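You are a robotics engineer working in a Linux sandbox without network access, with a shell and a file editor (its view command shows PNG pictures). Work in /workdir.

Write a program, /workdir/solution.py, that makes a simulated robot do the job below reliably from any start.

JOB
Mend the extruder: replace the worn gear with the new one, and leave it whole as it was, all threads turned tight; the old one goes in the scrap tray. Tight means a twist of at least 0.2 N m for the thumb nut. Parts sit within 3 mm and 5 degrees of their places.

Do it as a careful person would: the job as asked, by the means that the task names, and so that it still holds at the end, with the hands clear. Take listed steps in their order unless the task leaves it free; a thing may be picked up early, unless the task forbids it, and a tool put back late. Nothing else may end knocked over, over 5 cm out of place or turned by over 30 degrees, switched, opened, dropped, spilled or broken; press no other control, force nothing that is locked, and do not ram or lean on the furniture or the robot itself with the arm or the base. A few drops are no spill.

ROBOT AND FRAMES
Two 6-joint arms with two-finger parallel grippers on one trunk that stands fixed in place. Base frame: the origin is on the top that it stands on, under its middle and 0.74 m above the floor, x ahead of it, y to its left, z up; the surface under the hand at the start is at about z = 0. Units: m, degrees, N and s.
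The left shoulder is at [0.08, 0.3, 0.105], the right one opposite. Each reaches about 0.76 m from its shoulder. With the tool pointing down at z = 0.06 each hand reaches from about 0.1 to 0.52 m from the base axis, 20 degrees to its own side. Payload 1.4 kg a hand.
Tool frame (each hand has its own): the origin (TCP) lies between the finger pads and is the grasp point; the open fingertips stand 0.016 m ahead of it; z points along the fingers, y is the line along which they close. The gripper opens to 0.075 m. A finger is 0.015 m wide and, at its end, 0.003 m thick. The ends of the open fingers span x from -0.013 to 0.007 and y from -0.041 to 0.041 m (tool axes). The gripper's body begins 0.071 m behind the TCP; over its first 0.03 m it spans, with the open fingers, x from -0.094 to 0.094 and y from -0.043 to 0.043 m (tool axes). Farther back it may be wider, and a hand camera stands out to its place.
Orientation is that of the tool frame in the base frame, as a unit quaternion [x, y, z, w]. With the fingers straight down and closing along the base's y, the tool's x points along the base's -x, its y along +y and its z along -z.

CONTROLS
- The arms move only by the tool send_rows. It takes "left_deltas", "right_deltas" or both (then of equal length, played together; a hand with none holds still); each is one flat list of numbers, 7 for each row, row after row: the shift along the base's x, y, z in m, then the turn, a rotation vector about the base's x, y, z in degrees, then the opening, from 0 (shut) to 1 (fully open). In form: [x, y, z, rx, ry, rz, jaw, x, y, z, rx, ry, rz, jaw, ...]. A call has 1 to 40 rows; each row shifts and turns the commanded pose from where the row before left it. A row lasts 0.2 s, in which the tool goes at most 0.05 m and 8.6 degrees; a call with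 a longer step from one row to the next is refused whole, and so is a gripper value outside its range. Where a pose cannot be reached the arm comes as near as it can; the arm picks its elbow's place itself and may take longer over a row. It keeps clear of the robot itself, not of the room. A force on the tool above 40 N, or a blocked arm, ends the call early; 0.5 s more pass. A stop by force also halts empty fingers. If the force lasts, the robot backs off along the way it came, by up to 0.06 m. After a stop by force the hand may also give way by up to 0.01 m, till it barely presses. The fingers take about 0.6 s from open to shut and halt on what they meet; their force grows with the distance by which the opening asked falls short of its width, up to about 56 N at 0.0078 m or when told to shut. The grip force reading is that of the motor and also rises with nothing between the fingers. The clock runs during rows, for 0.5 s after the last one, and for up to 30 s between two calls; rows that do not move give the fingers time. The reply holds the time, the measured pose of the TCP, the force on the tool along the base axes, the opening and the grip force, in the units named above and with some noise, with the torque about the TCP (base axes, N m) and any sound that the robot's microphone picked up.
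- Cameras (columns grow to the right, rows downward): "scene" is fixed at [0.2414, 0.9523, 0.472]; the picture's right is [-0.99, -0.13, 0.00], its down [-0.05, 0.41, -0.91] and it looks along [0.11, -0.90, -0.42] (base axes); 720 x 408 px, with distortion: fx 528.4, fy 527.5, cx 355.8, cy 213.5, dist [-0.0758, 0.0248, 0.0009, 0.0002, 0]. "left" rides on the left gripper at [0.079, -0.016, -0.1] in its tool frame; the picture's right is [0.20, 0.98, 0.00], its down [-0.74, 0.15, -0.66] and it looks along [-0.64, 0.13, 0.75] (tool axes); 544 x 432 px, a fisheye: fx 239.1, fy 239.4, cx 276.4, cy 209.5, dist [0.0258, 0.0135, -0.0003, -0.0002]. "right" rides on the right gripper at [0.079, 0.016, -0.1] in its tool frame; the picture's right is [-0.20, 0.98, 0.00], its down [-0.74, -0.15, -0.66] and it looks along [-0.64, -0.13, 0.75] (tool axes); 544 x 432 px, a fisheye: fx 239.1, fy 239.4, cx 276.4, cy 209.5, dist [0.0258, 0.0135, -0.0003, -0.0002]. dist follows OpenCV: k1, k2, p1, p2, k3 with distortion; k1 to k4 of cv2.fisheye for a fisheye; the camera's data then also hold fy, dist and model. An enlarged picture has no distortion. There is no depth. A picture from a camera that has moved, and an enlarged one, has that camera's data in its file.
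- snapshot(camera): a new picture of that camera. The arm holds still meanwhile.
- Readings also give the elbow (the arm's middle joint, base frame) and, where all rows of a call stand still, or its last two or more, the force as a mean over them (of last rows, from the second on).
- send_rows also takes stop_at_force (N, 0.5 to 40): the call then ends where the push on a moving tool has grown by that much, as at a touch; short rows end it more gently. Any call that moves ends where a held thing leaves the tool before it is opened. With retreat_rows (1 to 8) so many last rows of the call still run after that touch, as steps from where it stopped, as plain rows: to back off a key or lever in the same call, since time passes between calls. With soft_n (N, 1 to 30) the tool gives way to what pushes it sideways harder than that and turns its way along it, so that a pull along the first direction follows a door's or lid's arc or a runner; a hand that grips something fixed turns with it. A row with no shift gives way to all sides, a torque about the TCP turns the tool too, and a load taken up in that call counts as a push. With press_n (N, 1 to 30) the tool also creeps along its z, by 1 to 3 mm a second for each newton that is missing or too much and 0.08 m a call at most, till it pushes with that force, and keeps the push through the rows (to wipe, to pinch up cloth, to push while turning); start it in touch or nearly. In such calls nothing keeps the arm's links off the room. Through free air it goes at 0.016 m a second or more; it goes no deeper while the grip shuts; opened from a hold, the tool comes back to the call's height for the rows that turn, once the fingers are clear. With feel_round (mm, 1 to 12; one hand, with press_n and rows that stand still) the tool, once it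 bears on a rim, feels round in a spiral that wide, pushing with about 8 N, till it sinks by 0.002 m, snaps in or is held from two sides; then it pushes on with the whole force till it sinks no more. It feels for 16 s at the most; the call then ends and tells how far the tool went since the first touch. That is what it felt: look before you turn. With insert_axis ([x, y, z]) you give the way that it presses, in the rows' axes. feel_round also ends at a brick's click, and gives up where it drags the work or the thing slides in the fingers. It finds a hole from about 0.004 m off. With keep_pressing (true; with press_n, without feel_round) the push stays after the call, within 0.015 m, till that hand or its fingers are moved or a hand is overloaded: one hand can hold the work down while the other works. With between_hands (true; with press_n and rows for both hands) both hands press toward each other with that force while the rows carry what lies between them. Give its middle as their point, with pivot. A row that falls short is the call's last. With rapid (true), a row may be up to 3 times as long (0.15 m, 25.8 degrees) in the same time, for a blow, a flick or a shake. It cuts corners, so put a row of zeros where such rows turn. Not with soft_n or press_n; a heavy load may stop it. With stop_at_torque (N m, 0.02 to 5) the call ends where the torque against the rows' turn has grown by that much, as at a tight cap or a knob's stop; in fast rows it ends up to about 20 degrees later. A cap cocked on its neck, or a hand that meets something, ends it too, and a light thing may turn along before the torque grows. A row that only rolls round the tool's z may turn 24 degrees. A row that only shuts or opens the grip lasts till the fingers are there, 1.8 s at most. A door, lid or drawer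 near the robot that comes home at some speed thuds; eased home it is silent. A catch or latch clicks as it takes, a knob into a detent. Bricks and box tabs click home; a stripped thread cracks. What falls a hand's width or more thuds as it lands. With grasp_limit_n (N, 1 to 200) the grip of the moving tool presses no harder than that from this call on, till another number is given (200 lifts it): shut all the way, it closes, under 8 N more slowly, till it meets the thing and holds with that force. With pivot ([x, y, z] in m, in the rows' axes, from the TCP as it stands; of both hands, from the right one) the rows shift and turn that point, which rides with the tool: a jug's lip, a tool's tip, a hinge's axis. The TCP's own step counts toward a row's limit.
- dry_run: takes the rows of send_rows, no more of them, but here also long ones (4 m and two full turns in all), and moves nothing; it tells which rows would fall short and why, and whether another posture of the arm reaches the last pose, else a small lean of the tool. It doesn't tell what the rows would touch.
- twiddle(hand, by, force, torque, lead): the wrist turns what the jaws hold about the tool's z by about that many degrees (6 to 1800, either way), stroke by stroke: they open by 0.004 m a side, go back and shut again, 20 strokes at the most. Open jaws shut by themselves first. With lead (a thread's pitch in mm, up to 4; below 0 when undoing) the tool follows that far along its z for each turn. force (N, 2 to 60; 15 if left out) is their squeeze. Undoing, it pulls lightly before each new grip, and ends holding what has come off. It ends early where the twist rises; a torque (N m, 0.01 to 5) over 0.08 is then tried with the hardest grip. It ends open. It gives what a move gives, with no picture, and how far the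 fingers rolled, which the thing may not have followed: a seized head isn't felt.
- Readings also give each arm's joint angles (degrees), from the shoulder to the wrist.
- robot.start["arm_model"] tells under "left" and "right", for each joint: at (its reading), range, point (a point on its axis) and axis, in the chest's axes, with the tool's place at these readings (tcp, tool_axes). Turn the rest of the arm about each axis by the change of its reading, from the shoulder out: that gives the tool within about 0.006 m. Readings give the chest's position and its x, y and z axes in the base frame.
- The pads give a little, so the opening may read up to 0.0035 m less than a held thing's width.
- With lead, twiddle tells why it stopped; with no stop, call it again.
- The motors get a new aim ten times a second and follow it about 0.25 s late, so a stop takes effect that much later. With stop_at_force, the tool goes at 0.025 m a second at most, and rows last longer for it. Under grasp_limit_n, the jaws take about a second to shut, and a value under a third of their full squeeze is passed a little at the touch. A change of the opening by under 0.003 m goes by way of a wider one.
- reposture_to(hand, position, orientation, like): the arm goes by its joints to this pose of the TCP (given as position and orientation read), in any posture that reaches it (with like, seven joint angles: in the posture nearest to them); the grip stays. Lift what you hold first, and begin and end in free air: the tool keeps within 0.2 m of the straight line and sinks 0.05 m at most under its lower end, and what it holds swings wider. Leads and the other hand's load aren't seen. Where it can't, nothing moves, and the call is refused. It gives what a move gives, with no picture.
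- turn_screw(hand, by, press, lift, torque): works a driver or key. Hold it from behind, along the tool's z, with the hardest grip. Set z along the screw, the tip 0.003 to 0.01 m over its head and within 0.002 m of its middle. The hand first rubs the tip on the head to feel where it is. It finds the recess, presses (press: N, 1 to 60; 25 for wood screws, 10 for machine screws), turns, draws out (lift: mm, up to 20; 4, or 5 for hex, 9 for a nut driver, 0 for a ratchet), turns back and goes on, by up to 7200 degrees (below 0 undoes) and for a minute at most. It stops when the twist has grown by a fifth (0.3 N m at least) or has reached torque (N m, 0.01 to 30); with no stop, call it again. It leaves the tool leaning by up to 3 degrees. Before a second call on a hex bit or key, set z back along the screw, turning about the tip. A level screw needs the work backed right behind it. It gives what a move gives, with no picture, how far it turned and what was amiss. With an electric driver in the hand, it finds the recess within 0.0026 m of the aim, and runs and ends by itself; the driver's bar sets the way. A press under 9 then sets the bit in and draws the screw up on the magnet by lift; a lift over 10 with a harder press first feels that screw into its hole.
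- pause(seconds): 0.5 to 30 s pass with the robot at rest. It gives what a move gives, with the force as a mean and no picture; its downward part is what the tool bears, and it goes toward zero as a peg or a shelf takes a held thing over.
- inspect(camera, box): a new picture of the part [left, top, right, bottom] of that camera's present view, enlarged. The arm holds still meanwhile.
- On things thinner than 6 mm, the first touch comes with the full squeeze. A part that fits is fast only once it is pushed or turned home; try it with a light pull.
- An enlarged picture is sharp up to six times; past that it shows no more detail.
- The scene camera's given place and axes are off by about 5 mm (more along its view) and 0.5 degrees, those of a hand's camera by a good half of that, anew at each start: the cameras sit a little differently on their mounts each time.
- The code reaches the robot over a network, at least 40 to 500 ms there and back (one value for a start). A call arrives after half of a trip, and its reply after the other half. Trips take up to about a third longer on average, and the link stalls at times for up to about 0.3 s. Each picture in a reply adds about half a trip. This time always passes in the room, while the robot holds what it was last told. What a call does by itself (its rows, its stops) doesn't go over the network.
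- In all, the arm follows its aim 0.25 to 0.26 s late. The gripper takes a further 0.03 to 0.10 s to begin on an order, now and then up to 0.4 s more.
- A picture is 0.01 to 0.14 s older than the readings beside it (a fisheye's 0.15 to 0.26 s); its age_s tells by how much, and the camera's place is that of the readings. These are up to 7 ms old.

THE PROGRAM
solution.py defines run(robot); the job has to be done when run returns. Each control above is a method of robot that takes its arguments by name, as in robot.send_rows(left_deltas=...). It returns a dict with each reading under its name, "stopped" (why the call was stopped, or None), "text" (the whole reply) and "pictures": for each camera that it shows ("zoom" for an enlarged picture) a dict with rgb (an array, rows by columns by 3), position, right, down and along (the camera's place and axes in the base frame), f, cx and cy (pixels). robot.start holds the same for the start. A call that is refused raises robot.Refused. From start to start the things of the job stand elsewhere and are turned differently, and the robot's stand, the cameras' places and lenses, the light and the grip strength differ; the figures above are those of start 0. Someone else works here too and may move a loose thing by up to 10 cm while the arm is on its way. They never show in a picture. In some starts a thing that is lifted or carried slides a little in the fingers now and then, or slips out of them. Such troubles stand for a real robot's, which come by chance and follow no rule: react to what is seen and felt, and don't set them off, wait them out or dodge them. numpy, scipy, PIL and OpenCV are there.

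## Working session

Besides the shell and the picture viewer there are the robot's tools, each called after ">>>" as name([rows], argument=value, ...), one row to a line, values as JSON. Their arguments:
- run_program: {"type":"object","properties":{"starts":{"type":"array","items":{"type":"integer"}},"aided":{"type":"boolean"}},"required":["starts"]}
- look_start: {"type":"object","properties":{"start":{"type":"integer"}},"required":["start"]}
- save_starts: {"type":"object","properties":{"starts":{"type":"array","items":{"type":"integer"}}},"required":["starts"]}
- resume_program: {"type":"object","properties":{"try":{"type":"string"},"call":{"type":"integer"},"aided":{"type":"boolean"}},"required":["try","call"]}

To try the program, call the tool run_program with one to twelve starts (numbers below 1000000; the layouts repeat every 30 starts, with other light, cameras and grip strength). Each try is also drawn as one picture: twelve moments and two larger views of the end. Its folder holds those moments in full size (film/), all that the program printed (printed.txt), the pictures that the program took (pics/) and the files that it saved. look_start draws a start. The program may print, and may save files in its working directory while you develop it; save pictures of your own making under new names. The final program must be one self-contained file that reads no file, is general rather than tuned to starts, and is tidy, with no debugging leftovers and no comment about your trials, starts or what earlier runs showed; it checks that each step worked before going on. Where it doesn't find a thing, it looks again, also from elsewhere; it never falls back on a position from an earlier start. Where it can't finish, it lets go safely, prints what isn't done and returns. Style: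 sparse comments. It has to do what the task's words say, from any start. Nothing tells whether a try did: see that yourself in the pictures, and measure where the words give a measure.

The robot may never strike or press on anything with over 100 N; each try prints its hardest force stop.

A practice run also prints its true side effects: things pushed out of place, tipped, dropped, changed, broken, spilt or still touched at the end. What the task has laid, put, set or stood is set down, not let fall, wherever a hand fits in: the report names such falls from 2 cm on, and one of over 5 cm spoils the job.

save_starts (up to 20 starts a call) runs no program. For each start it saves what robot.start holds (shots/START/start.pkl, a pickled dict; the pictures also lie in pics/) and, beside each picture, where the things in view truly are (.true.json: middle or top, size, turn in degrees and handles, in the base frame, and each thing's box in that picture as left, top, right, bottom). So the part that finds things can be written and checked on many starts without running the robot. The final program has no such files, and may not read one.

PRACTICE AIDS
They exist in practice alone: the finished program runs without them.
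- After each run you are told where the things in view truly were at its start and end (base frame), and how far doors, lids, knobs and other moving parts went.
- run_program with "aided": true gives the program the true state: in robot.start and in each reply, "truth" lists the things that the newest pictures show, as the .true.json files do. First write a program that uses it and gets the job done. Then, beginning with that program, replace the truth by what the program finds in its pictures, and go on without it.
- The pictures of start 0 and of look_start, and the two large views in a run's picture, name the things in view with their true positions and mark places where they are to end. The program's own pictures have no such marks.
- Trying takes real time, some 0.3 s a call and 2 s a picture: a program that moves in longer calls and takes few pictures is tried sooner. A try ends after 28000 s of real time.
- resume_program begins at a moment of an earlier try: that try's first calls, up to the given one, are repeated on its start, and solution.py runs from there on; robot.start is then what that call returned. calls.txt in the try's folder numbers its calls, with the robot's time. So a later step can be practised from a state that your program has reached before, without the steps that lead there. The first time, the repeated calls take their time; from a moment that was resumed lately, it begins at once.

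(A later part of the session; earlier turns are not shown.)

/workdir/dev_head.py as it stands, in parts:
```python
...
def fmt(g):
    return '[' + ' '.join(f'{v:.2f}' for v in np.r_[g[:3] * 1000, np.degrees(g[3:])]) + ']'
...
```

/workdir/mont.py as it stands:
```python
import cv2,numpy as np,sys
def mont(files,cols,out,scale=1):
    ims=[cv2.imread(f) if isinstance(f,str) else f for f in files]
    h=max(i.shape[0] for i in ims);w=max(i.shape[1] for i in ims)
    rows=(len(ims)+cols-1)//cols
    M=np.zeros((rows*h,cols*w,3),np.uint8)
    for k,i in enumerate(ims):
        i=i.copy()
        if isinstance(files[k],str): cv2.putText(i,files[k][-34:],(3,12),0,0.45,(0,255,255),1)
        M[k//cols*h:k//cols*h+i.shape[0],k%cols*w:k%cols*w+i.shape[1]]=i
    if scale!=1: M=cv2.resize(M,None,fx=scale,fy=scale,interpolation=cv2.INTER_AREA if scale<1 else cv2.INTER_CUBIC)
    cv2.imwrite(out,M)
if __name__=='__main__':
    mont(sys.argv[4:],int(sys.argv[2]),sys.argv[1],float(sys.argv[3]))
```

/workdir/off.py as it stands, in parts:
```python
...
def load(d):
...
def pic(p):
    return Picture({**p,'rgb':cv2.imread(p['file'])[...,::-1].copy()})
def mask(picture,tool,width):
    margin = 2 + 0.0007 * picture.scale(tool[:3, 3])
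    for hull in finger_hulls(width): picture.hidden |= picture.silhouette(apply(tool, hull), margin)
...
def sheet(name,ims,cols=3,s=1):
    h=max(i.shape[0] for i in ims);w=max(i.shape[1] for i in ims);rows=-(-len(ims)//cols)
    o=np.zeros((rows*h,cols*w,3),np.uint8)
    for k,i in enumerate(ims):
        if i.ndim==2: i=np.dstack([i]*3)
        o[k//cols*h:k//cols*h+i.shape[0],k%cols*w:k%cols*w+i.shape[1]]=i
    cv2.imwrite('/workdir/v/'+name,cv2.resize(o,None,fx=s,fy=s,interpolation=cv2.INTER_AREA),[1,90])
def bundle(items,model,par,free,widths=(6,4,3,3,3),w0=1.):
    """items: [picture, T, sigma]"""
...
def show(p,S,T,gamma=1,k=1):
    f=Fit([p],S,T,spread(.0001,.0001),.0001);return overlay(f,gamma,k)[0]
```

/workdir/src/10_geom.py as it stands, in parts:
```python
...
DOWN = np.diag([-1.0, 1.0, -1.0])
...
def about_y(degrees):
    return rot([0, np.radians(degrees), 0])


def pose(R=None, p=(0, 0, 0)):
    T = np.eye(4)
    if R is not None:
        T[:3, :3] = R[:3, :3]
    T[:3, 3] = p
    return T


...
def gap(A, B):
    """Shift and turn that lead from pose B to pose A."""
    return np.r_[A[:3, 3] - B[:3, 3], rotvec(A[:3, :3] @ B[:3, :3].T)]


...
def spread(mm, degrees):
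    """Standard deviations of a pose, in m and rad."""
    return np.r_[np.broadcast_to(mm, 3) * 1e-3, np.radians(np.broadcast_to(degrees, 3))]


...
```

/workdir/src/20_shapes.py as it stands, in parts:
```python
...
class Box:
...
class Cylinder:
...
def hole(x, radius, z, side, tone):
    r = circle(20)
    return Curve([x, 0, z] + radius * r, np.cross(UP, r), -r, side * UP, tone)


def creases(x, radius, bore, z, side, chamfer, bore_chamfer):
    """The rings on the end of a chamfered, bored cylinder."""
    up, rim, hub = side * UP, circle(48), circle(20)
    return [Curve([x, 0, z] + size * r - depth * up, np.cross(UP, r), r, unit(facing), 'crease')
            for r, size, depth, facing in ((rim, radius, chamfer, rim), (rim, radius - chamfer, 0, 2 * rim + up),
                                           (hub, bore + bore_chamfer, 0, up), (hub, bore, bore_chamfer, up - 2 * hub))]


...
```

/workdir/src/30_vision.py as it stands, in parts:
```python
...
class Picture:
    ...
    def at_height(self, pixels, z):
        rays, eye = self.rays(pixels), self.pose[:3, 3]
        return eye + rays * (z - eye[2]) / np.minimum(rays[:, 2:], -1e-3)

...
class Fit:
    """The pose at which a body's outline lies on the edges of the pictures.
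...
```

View /workdir/v/a.jpg

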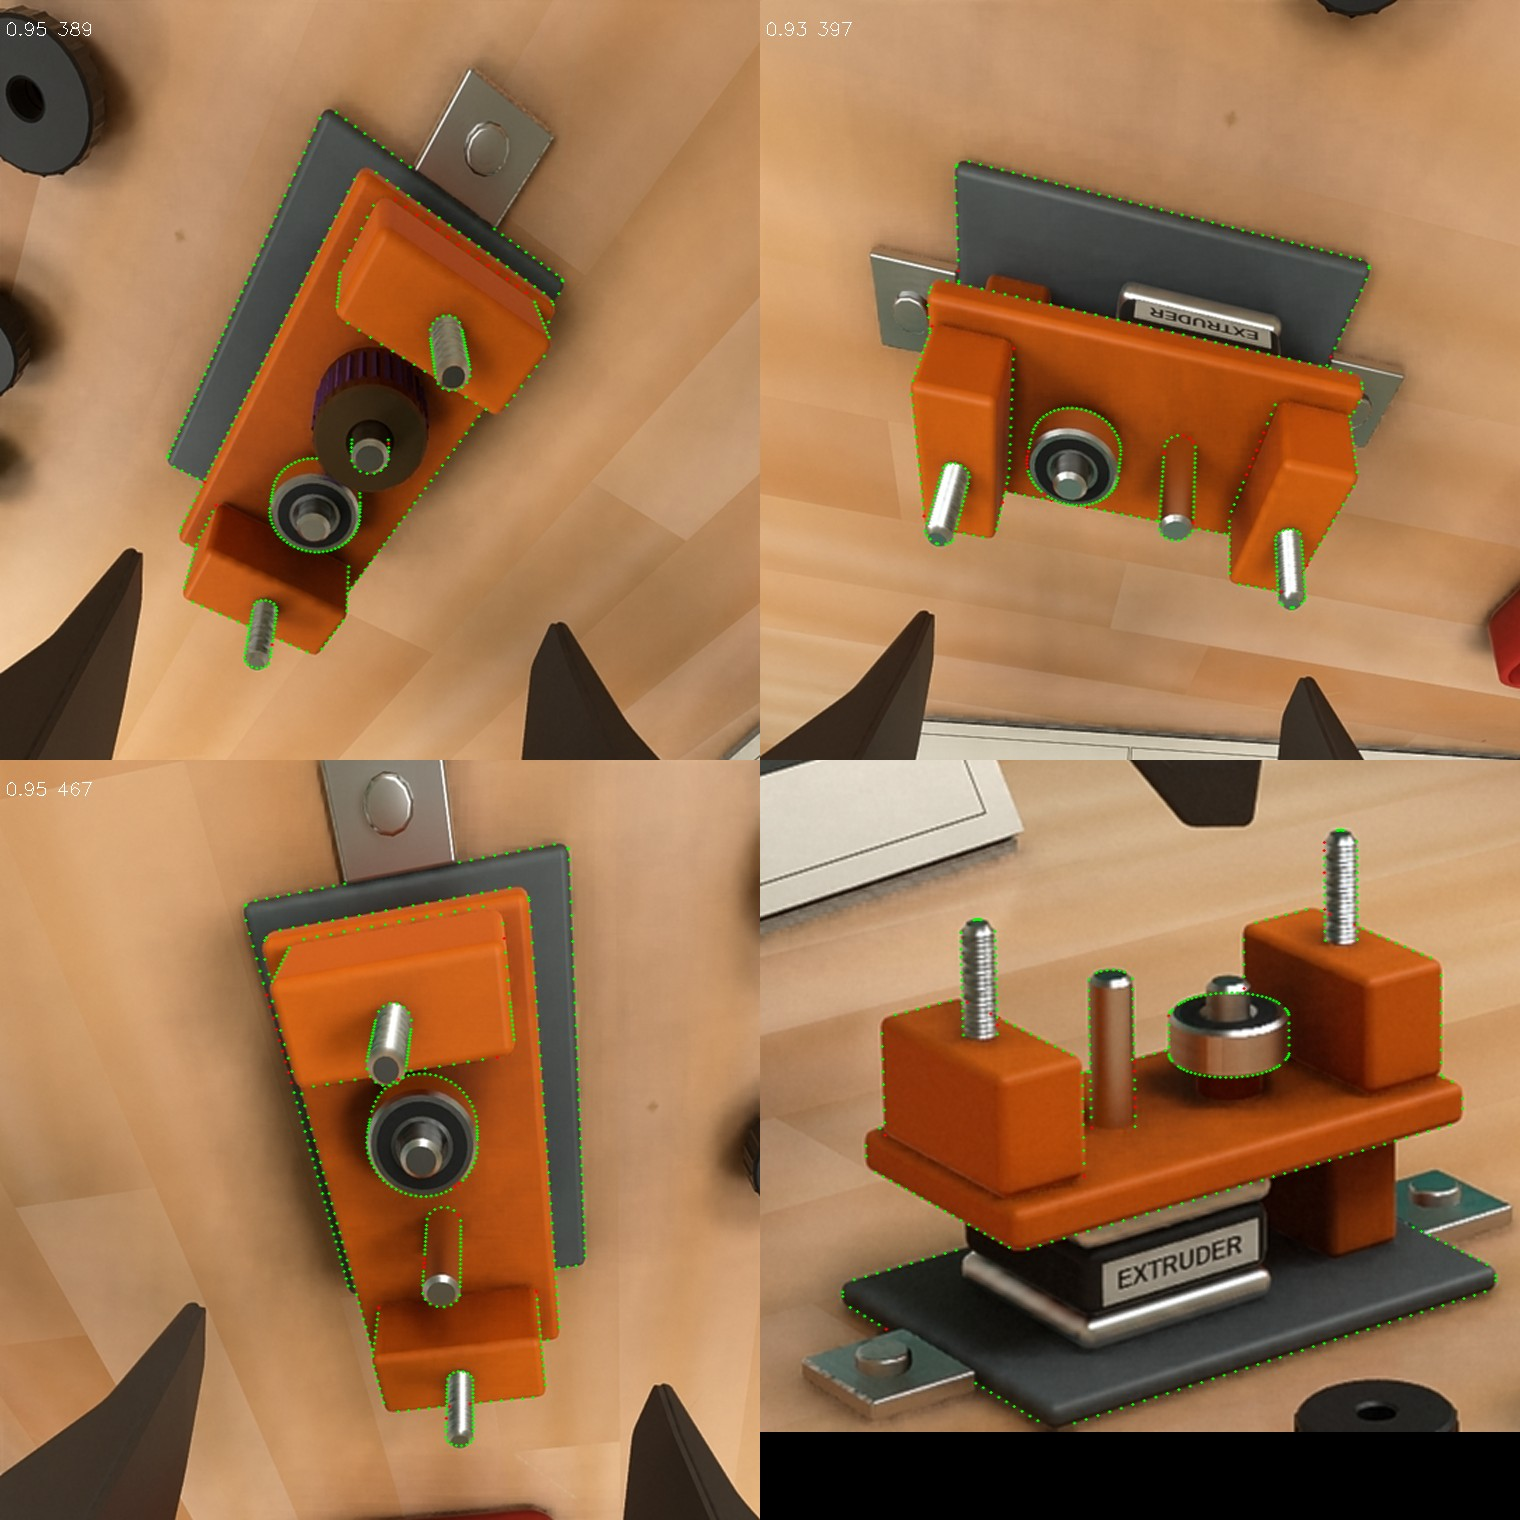

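```bash
cd /workdir && cat > t9.py <<'EOF'
exec(open('off.py').read())
R='runs/009_start17';log,pics=load(R)
st=eval(open(R+'/state_open.txt').read());mount=np.array(st['arm']['mount'])
def item(k,model,guess_uv,ztop,pitch,dist):
    P=pic(pics[k]);P.pose=pose(DOWN)@mount;mask(P,pose(DOWN),pics[k]['last']['left_grip_width'])
    best=None
    for dp in(-4,-2,0,2,4):
      for dd in(-.005,0,.005):
        Rm=about_y(pitch+dp);c=P.at_height([guess_uv],dist+dd)[0]
        f=Fit([P],model,pose(Rm,c-ztop*Rm[:,2]),spread(4,(1,1,.1)),.001)
        if best is None or f.count>best.count: best=f
    print(k,best.quality,best.count,fmt(gap(best.pose,np.eye(4))))
    return [P,best.pose,spread(10,(5,5,.01))]
def nut(p):
    g=type('o',(),p);return [Cylinder(0,13,g.z0,8,g.c,'black',g.ribs)]+creases(0,13,g.bore,8,1,g.c,g.bc)
par=dict(z0=-3,c=1,ribs=.3,bore=3.2,bc=.7)
items=[item(70,nut(par),(278,332),.008,0,-.035),item(126,nut(par),(286,325),.008,0,-.035),item(60,nut(par),(283,304),.008,0,-.003),item(64,nut(par),(279,313),.008,0,-.003),item(116,nut(par),(280,333),.008,0,-.003),item(119,nut(par),(280,340),.008,0,-.003)]
par=bundle(items,nut,par,list(par),(6,5,4,3,3,3))
for it in items: print(fmt(gap(it[1],np.eye(4))))
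ims=[show(it[0],nut(par),it[1],.5) for it in items]
def gear(p):
    g=type('o',(),p);return [Cylinder(0,12,g.z0,10.5,g.c,'any',g.ribs)]+creases(0,12,g.bore,10.5,1,g.c,g.bc)
par=dict(z0=-10.5,c=.8,ribs=.5,bore=4.2,bc=1)
items=[item(183,gear(par),(276,365),.0105,15,-.035),item(172,gear(par),(281,376),.0105,15,-.004),item(177,gear(par),(281,376),.0105,15,-.004)]
par=bundle(items,gear,par,list(par),(6,5,4,3,3,3))
for it in items: print(fmt(gap(it[1],np.eye(4))))
ims+=[show(it[0],gear(par),it[1],.5) for it in items]
sheet('a.jpg',ims,3)
EOF
python3 t9.py
```

```text
70 0.7581699346405228 116 [-4.91 -3.27 -35.43 0.04 -1.12 0.00]
126 0.7350993377483444 111 [-3.19 -1.88 -35.95 -0.06 0.34 0.00]
60 0.819047619047619 86 [-3.98 -0.67 -10.04 0.10 0.27 0.00]
64 0.839622641509434 89 [-3.98 -0.70 -13.61 -0.46 0.22 -0.00]
116 0.7980769230769231 83 [-2.30 -0.62 -8.34 0.77 -0.52 0.00]
119 0.7864077669902912 81 [-2.23 -0.58 -8.34 -0.23 -0.98 -0.00]
0.2294589281078258 {'z0': -2.54, 'c': 0.8, 'ribs': 0.38, 'bore': 3.24, 'bc': 0.59}
[-4.81 -3.21 -35.78 -0.05 0.15 -0.00]
[-2.95 -1.85 -36.46 -0.11 -0.15 0.00]
[-4.18 -0.71 -9.98 0.05 0.47 0.00]
[-4.14 -0.73 -13.59 -0.42 0.37 -0.00]
[-2.68 -0.71 -8.02 -0.07 0.52 0.01]
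[-2.76 -0.68 -7.84 -0.08 0.52 -0.01]
183 0.9177215189873418 145 [-13.75 -0.57 -35.33 0.28 14.80 -0.05]
172 0.9174311926605505 100 [-3.30 -0.43 -12.35 0.11 14.24 -0.02]
177 0.67 67 [-4.06 -0.50 -13.81 -0.60 16.67 0.10]
0.30961405485795984 {'z0': -10.16, 'c': 0.79, 'ribs': 0.52, 'bore': 4.09, 'bc': 0.98}
[-14.09 -0.61 -34.76 0.32 15.09 -0.05]
[-3.92 -0.57 -11.57 -0.10 14.56 0.01]
[-4.59 -0.58 -13.18 -1.13 16.74 0.18]
```

View /workdir/v/a.jpg

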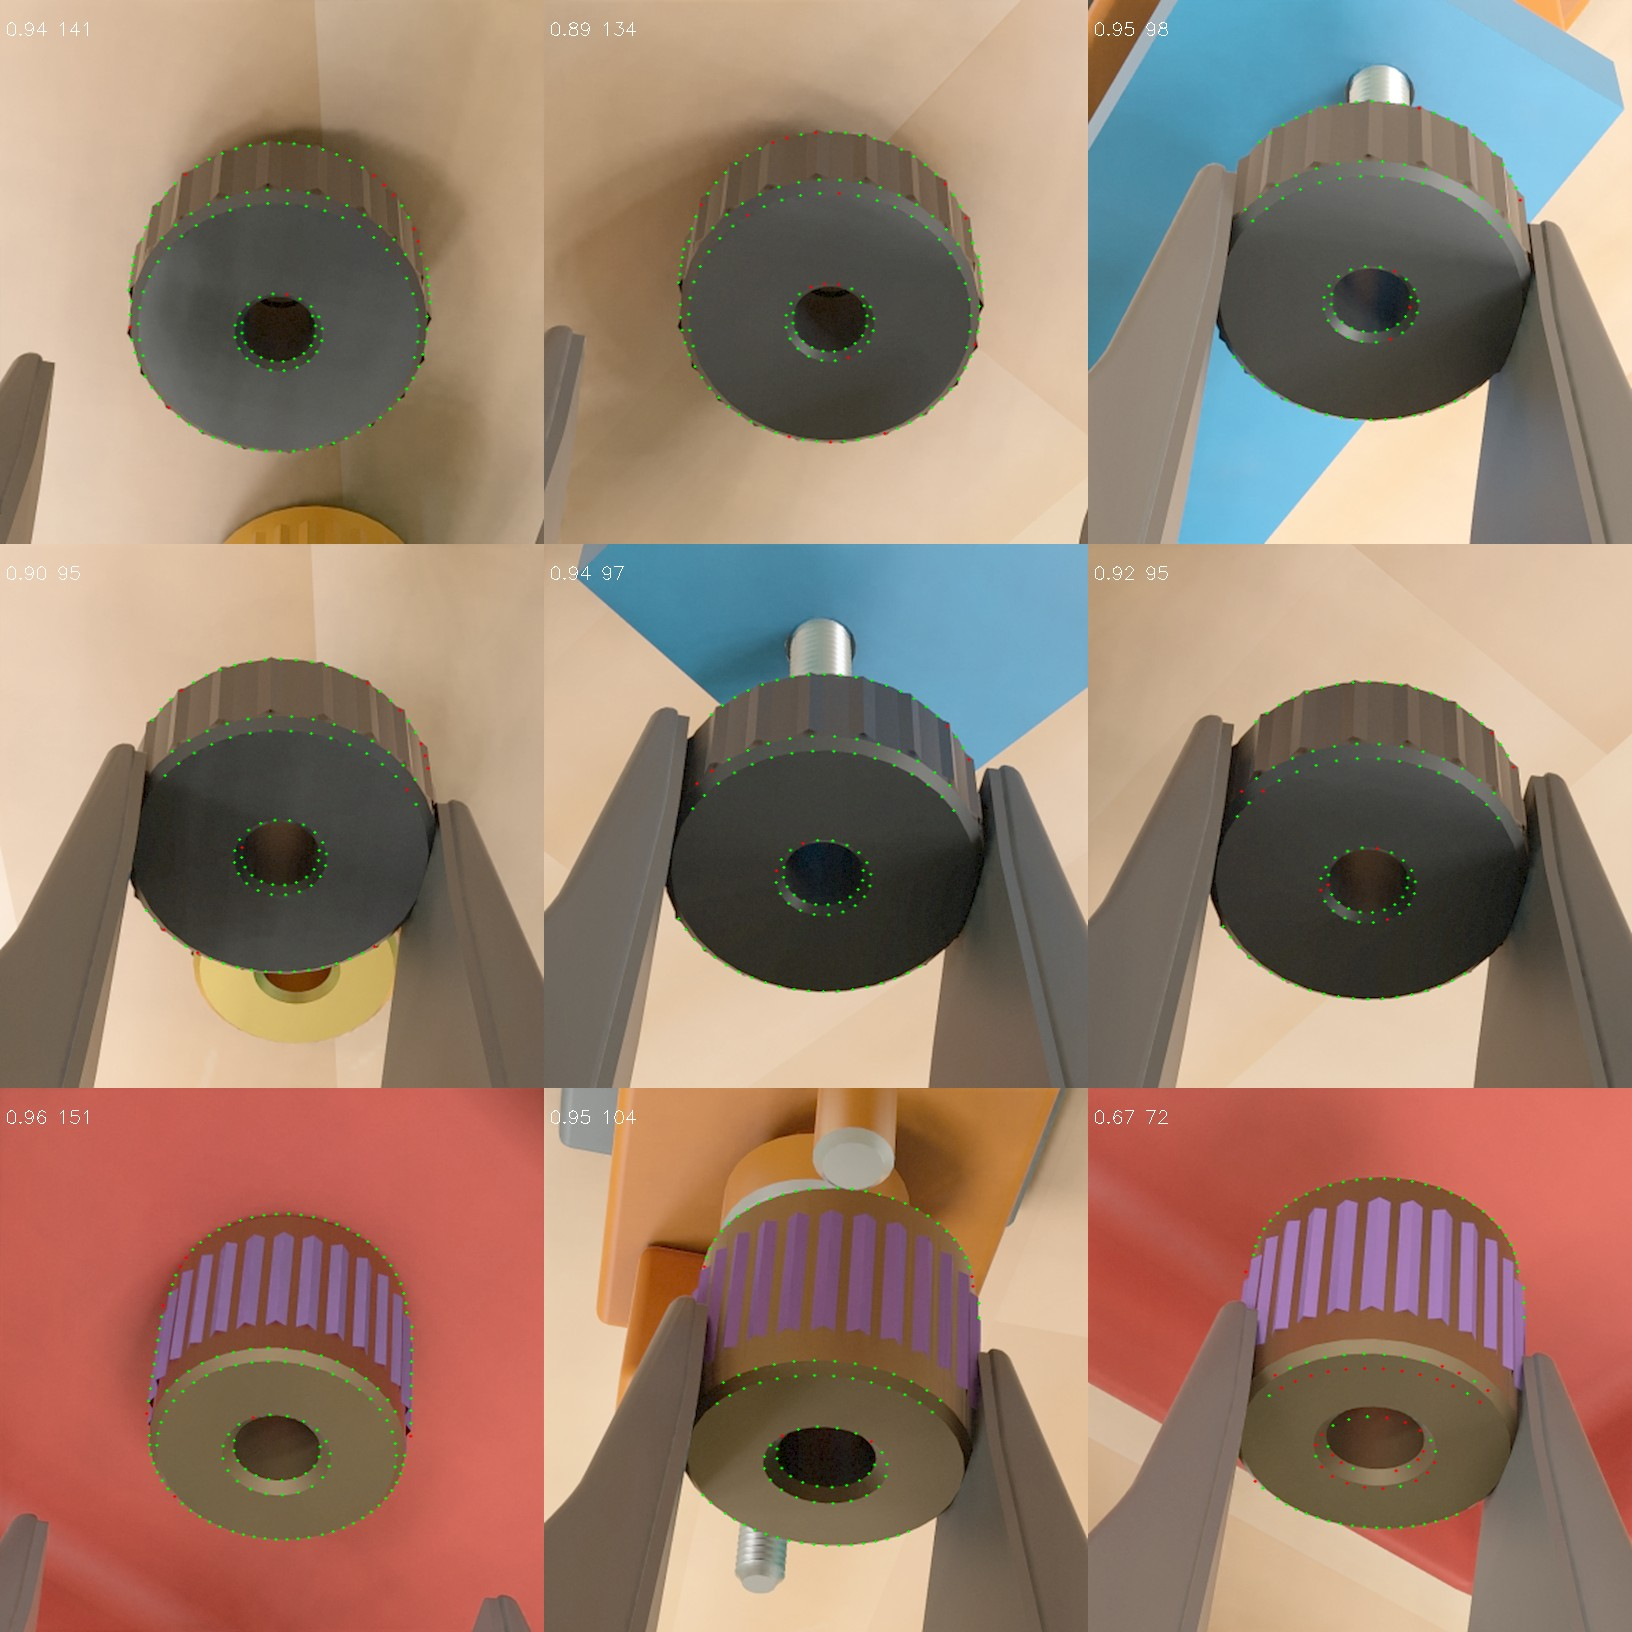

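```bash
cd /workdir && sed -i 's/Cylinder(0,13,/Cylinder(0,13.5,/; s/creases(0,13,/creases(0,13.5,/; s/Cylinder(0,12,/Cylinder(0,12.5,/; s/creases(0,12,/creases(0,12.5,/; s/for dd in(-.005,0,.005)/for dd in(-.01,-.005,0)/; s/item(177,gear(par),(281,376)/item(177,gear(par),(287,352)/' t9.py && cat >> t9.py <<'EOF'
def cover(p):
    g=type('o',(),p);return [Box((-g.x,-g.y,g.z0),(g.x,g.y,5),0,'blue')]+[hole(x,r,5,1,'blue') for x,r in((-40,g.r1),(40,g.r1),(-g.hx,g.r2),(g.hx2,g.r2))]
par=dict(x=52,y=22,z0=-5,r1=3.5,r2=4.5,hx=12,hx2=12)
items=[]
for k,z in((137,-.013),(138,-.013),(142,-.013),(145,-.013),(148,-.043)):
    P=pic(pics[k]);P.pose=pose(DOWN)@mount;mask(P,pose(DOWN),pics[k]['last']['left_grip_width'])
    f=Fit([P],cover(par),pose(p=(0,0,z)),spread(5,3),.005);items.append([P,f.pose,spread(10,5)])
par=bundle(items,cover,par,list(par),(6,5,4,3,3,3))
for it in items: print(fmt(gap(it[1],np.eye(4))))
EOF
python3 t9.py; python3 -c "
import pickle
l=pickle.load(open('/workdir/runs/009_start17/log.pkl','rb'))
for t in l[0][2]['truth']: print(t)
print(l[-1][2]['text'])
"
```

```text
70 0.84 126 [-2.44 -2.82 -39.82 -0.17 0.98 0.00]
126 0.7973856209150327 122 [-0.44 -1.42 -40.66 -0.40 0.46 -0.00]
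60 0.8514851485148515 86 [-1.86 -0.25 -13.09 0.12 1.15 -0.00]
64 0.8584905660377359 91 [-1.96 -0.28 -16.65 -0.30 1.45 0.01]
116 0.8431372549019608 86 [-0.46 -0.28 -10.89 0.04 1.36 -0.00]
119 0.7843137254901961 80 [-0.48 -0.23 -10.77 -0.06 1.21 0.00]
0.2352673113342071 {'z0': -2.94, 'c': 0.83, 'ribs': 0.39, 'bore': 3.37, 'bc': 0.61}
[-1.92 -2.75 -40.79 -0.04 0.15 0.00]
[0.01 -1.34 -41.50 -0.12 -0.14 0.00]
[-1.26 -0.15 -14.00 0.04 0.48 -0.00]
[-1.23 -0.16 -17.72 -0.37 0.38 0.01]
[0.29 -0.15 -11.95 -0.07 0.54 0.00]
[0.20 -0.12 -11.76 -0.09 0.54 0.00]
183 0.9556962025316456 151 [-11.73 -0.11 -39.31 0.24 15.68 -0.03]
172 0.9714285714285714 102 [-1.55 -0.11 -14.81 -0.07 15.18 0.01]
177 0.9553571428571429 107 [-2.07 -0.12 -16.89 -0.25 13.54 0.02]
0.21071234345396728 {'z0': -10.68, 'c': 0.83, 'ribs': 0.49, 'bore': 4.25, 'bc': 1.01}
[-11.61 -0.08 -39.45 0.29 15.50 -0.04]
[-1.30 -0.06 -15.10 -0.10 14.98 0.01]
[-1.85 -0.08 -17.15 -0.19 13.39 0.02]
0.08952731639111702 {'x': 51.92, 'y': 21.98, 'z0': -5.08, 'r1': 3.46, 'r2': 4.44, 'hx': 12.07, 'hx2': 11.93}
[-0.30 -0.21 -12.24 -0.22 0.20 0.04]
[-0.33 -0.24 -12.19 -0.60 0.29 0.05]
[-0.31 -0.18 -12.27 -0.08 0.14 0.01]
[-0.29 -0.18 -12.22 -0.10 0.19 0.01]
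[-1.60 -0.13 -43.23 0.09 0.30 0.40]
{'name': 'idler bearing', 'centre': [0.273, 0.061, 0.049], 'size': [0.022, 0.021, 0.009], 'yaw': -135.0, 'tilt': 0, 'foot_top_z': [0.044, 0.053]}
{'name': 'new gear', 'centre': [0.161, 0.077, 0.011], 'size': [0.025, 0.024, 0.021], 'yaw': 6.0, 'tilt': 0, 'foot_top_z': [0.0, 0.021]}
{'name': 'extruder cover', 'centre': [0.283, 0.071, 0.066], 'size': [0.104, 0.044, 0.01], 'yaw': -135.0, 'tilt': 0, 'foot_top_z': [0.061, 0.071]}
{'name': 'thumb nut', 'centre': [0.311, 0.099, 0.079], 'size': [0.027, 0.027, 0.016], 'yaw': -135.0, 'tilt': 0, 'foot_top_z': [0.071, 0.087]}
{'name': 'thumb nut', 'centre': [0.255, 0.042, 0.079], 'size': [0.027, 0.027, 0.016], 'yaw': -135.0, 'tilt': 0, 'foot_top_z': [0.071, 0.087]}
{'name': 'worn gear', 'centre': [0.291, 0.079, 0.049], 'size': [0.025, 0.024, 0.021], 'yaw': -135.0, 'tilt': 0, 'foot_top_z': [0.038, 0.059]}
{'name': 'scrap tray', 'top': [0.46, 0.205, 0.004], 'size': [0.124, 0.094], 'yaw': -135.0}
{'name': 'scrap tray', 'centre': [0.46, 0.205, 0.015], 'size': [0.13, 0.1, 0.03], 'yaw': -135.0, 'tilt': 0, 'foot_top_z': [0.0, 0.03]}
{'name': 'filament reel', 'centre': [0.219, -0.502, 0.033], 'size': [0.2, 0.2, 0.065], 'yaw': -135.0, 'tilt': 0, 'foot_top_z': [0.0, 0.065]}
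{'name': 'leaflet', 'centre': [0.559, -0.062, 0.133], 'size': [0.42, 0.193, 0.265], 'yaw': -125.0, 'tilt': 0, 'foot_top_z': [0.0, 0.265]}
t: 364.4
left_position: [0.2831, 0.069, 0.1233]
left_orientation: [-0.236, 0.97, -0.002, 0.05]
left_contact_force: [2.6, -1.4, 1.3]
left_mean force: [1.09, -1.68, 0.74]
left_moment: [0.02, 0.0, -0.02]
left_grip_width: 0.075
left_finger_force: 0.0
left_joint angles: [41.1, 10.7, 0.0, 92.5, 73.3, 94.5, 68.2]
left_elbow: [0.112, 0.2551, 0.3639]
right_position: [0.3085, -0.2978, 0.1302]
right_orientation: [0.0, 1.0, 0.002, 0.004]
right_contact_force: [0.6, -0.7, -1.3]
right_mean force: [0.03, 0.11, -0.17]
right_moment: [0.02, 0.0, 0.01]
right_grip_width: 0.075
right_finger_force: 0.1
right_joint angles: [0.3, 4.1, 0.0, 99.2, 76.4, 89.8, 0.3]
right_elbow: [0.099, -0.3001, 0.3678]
left joints allow a turn about the tool's z of: [200.0, -40.0]
chest position: [-0.0, 0.0, 0.105]
chest axes: [[1.0, 0.0, 0.0], [0.0, 1.0, 0.0], [0.0, 0.0, 1.0]]
```

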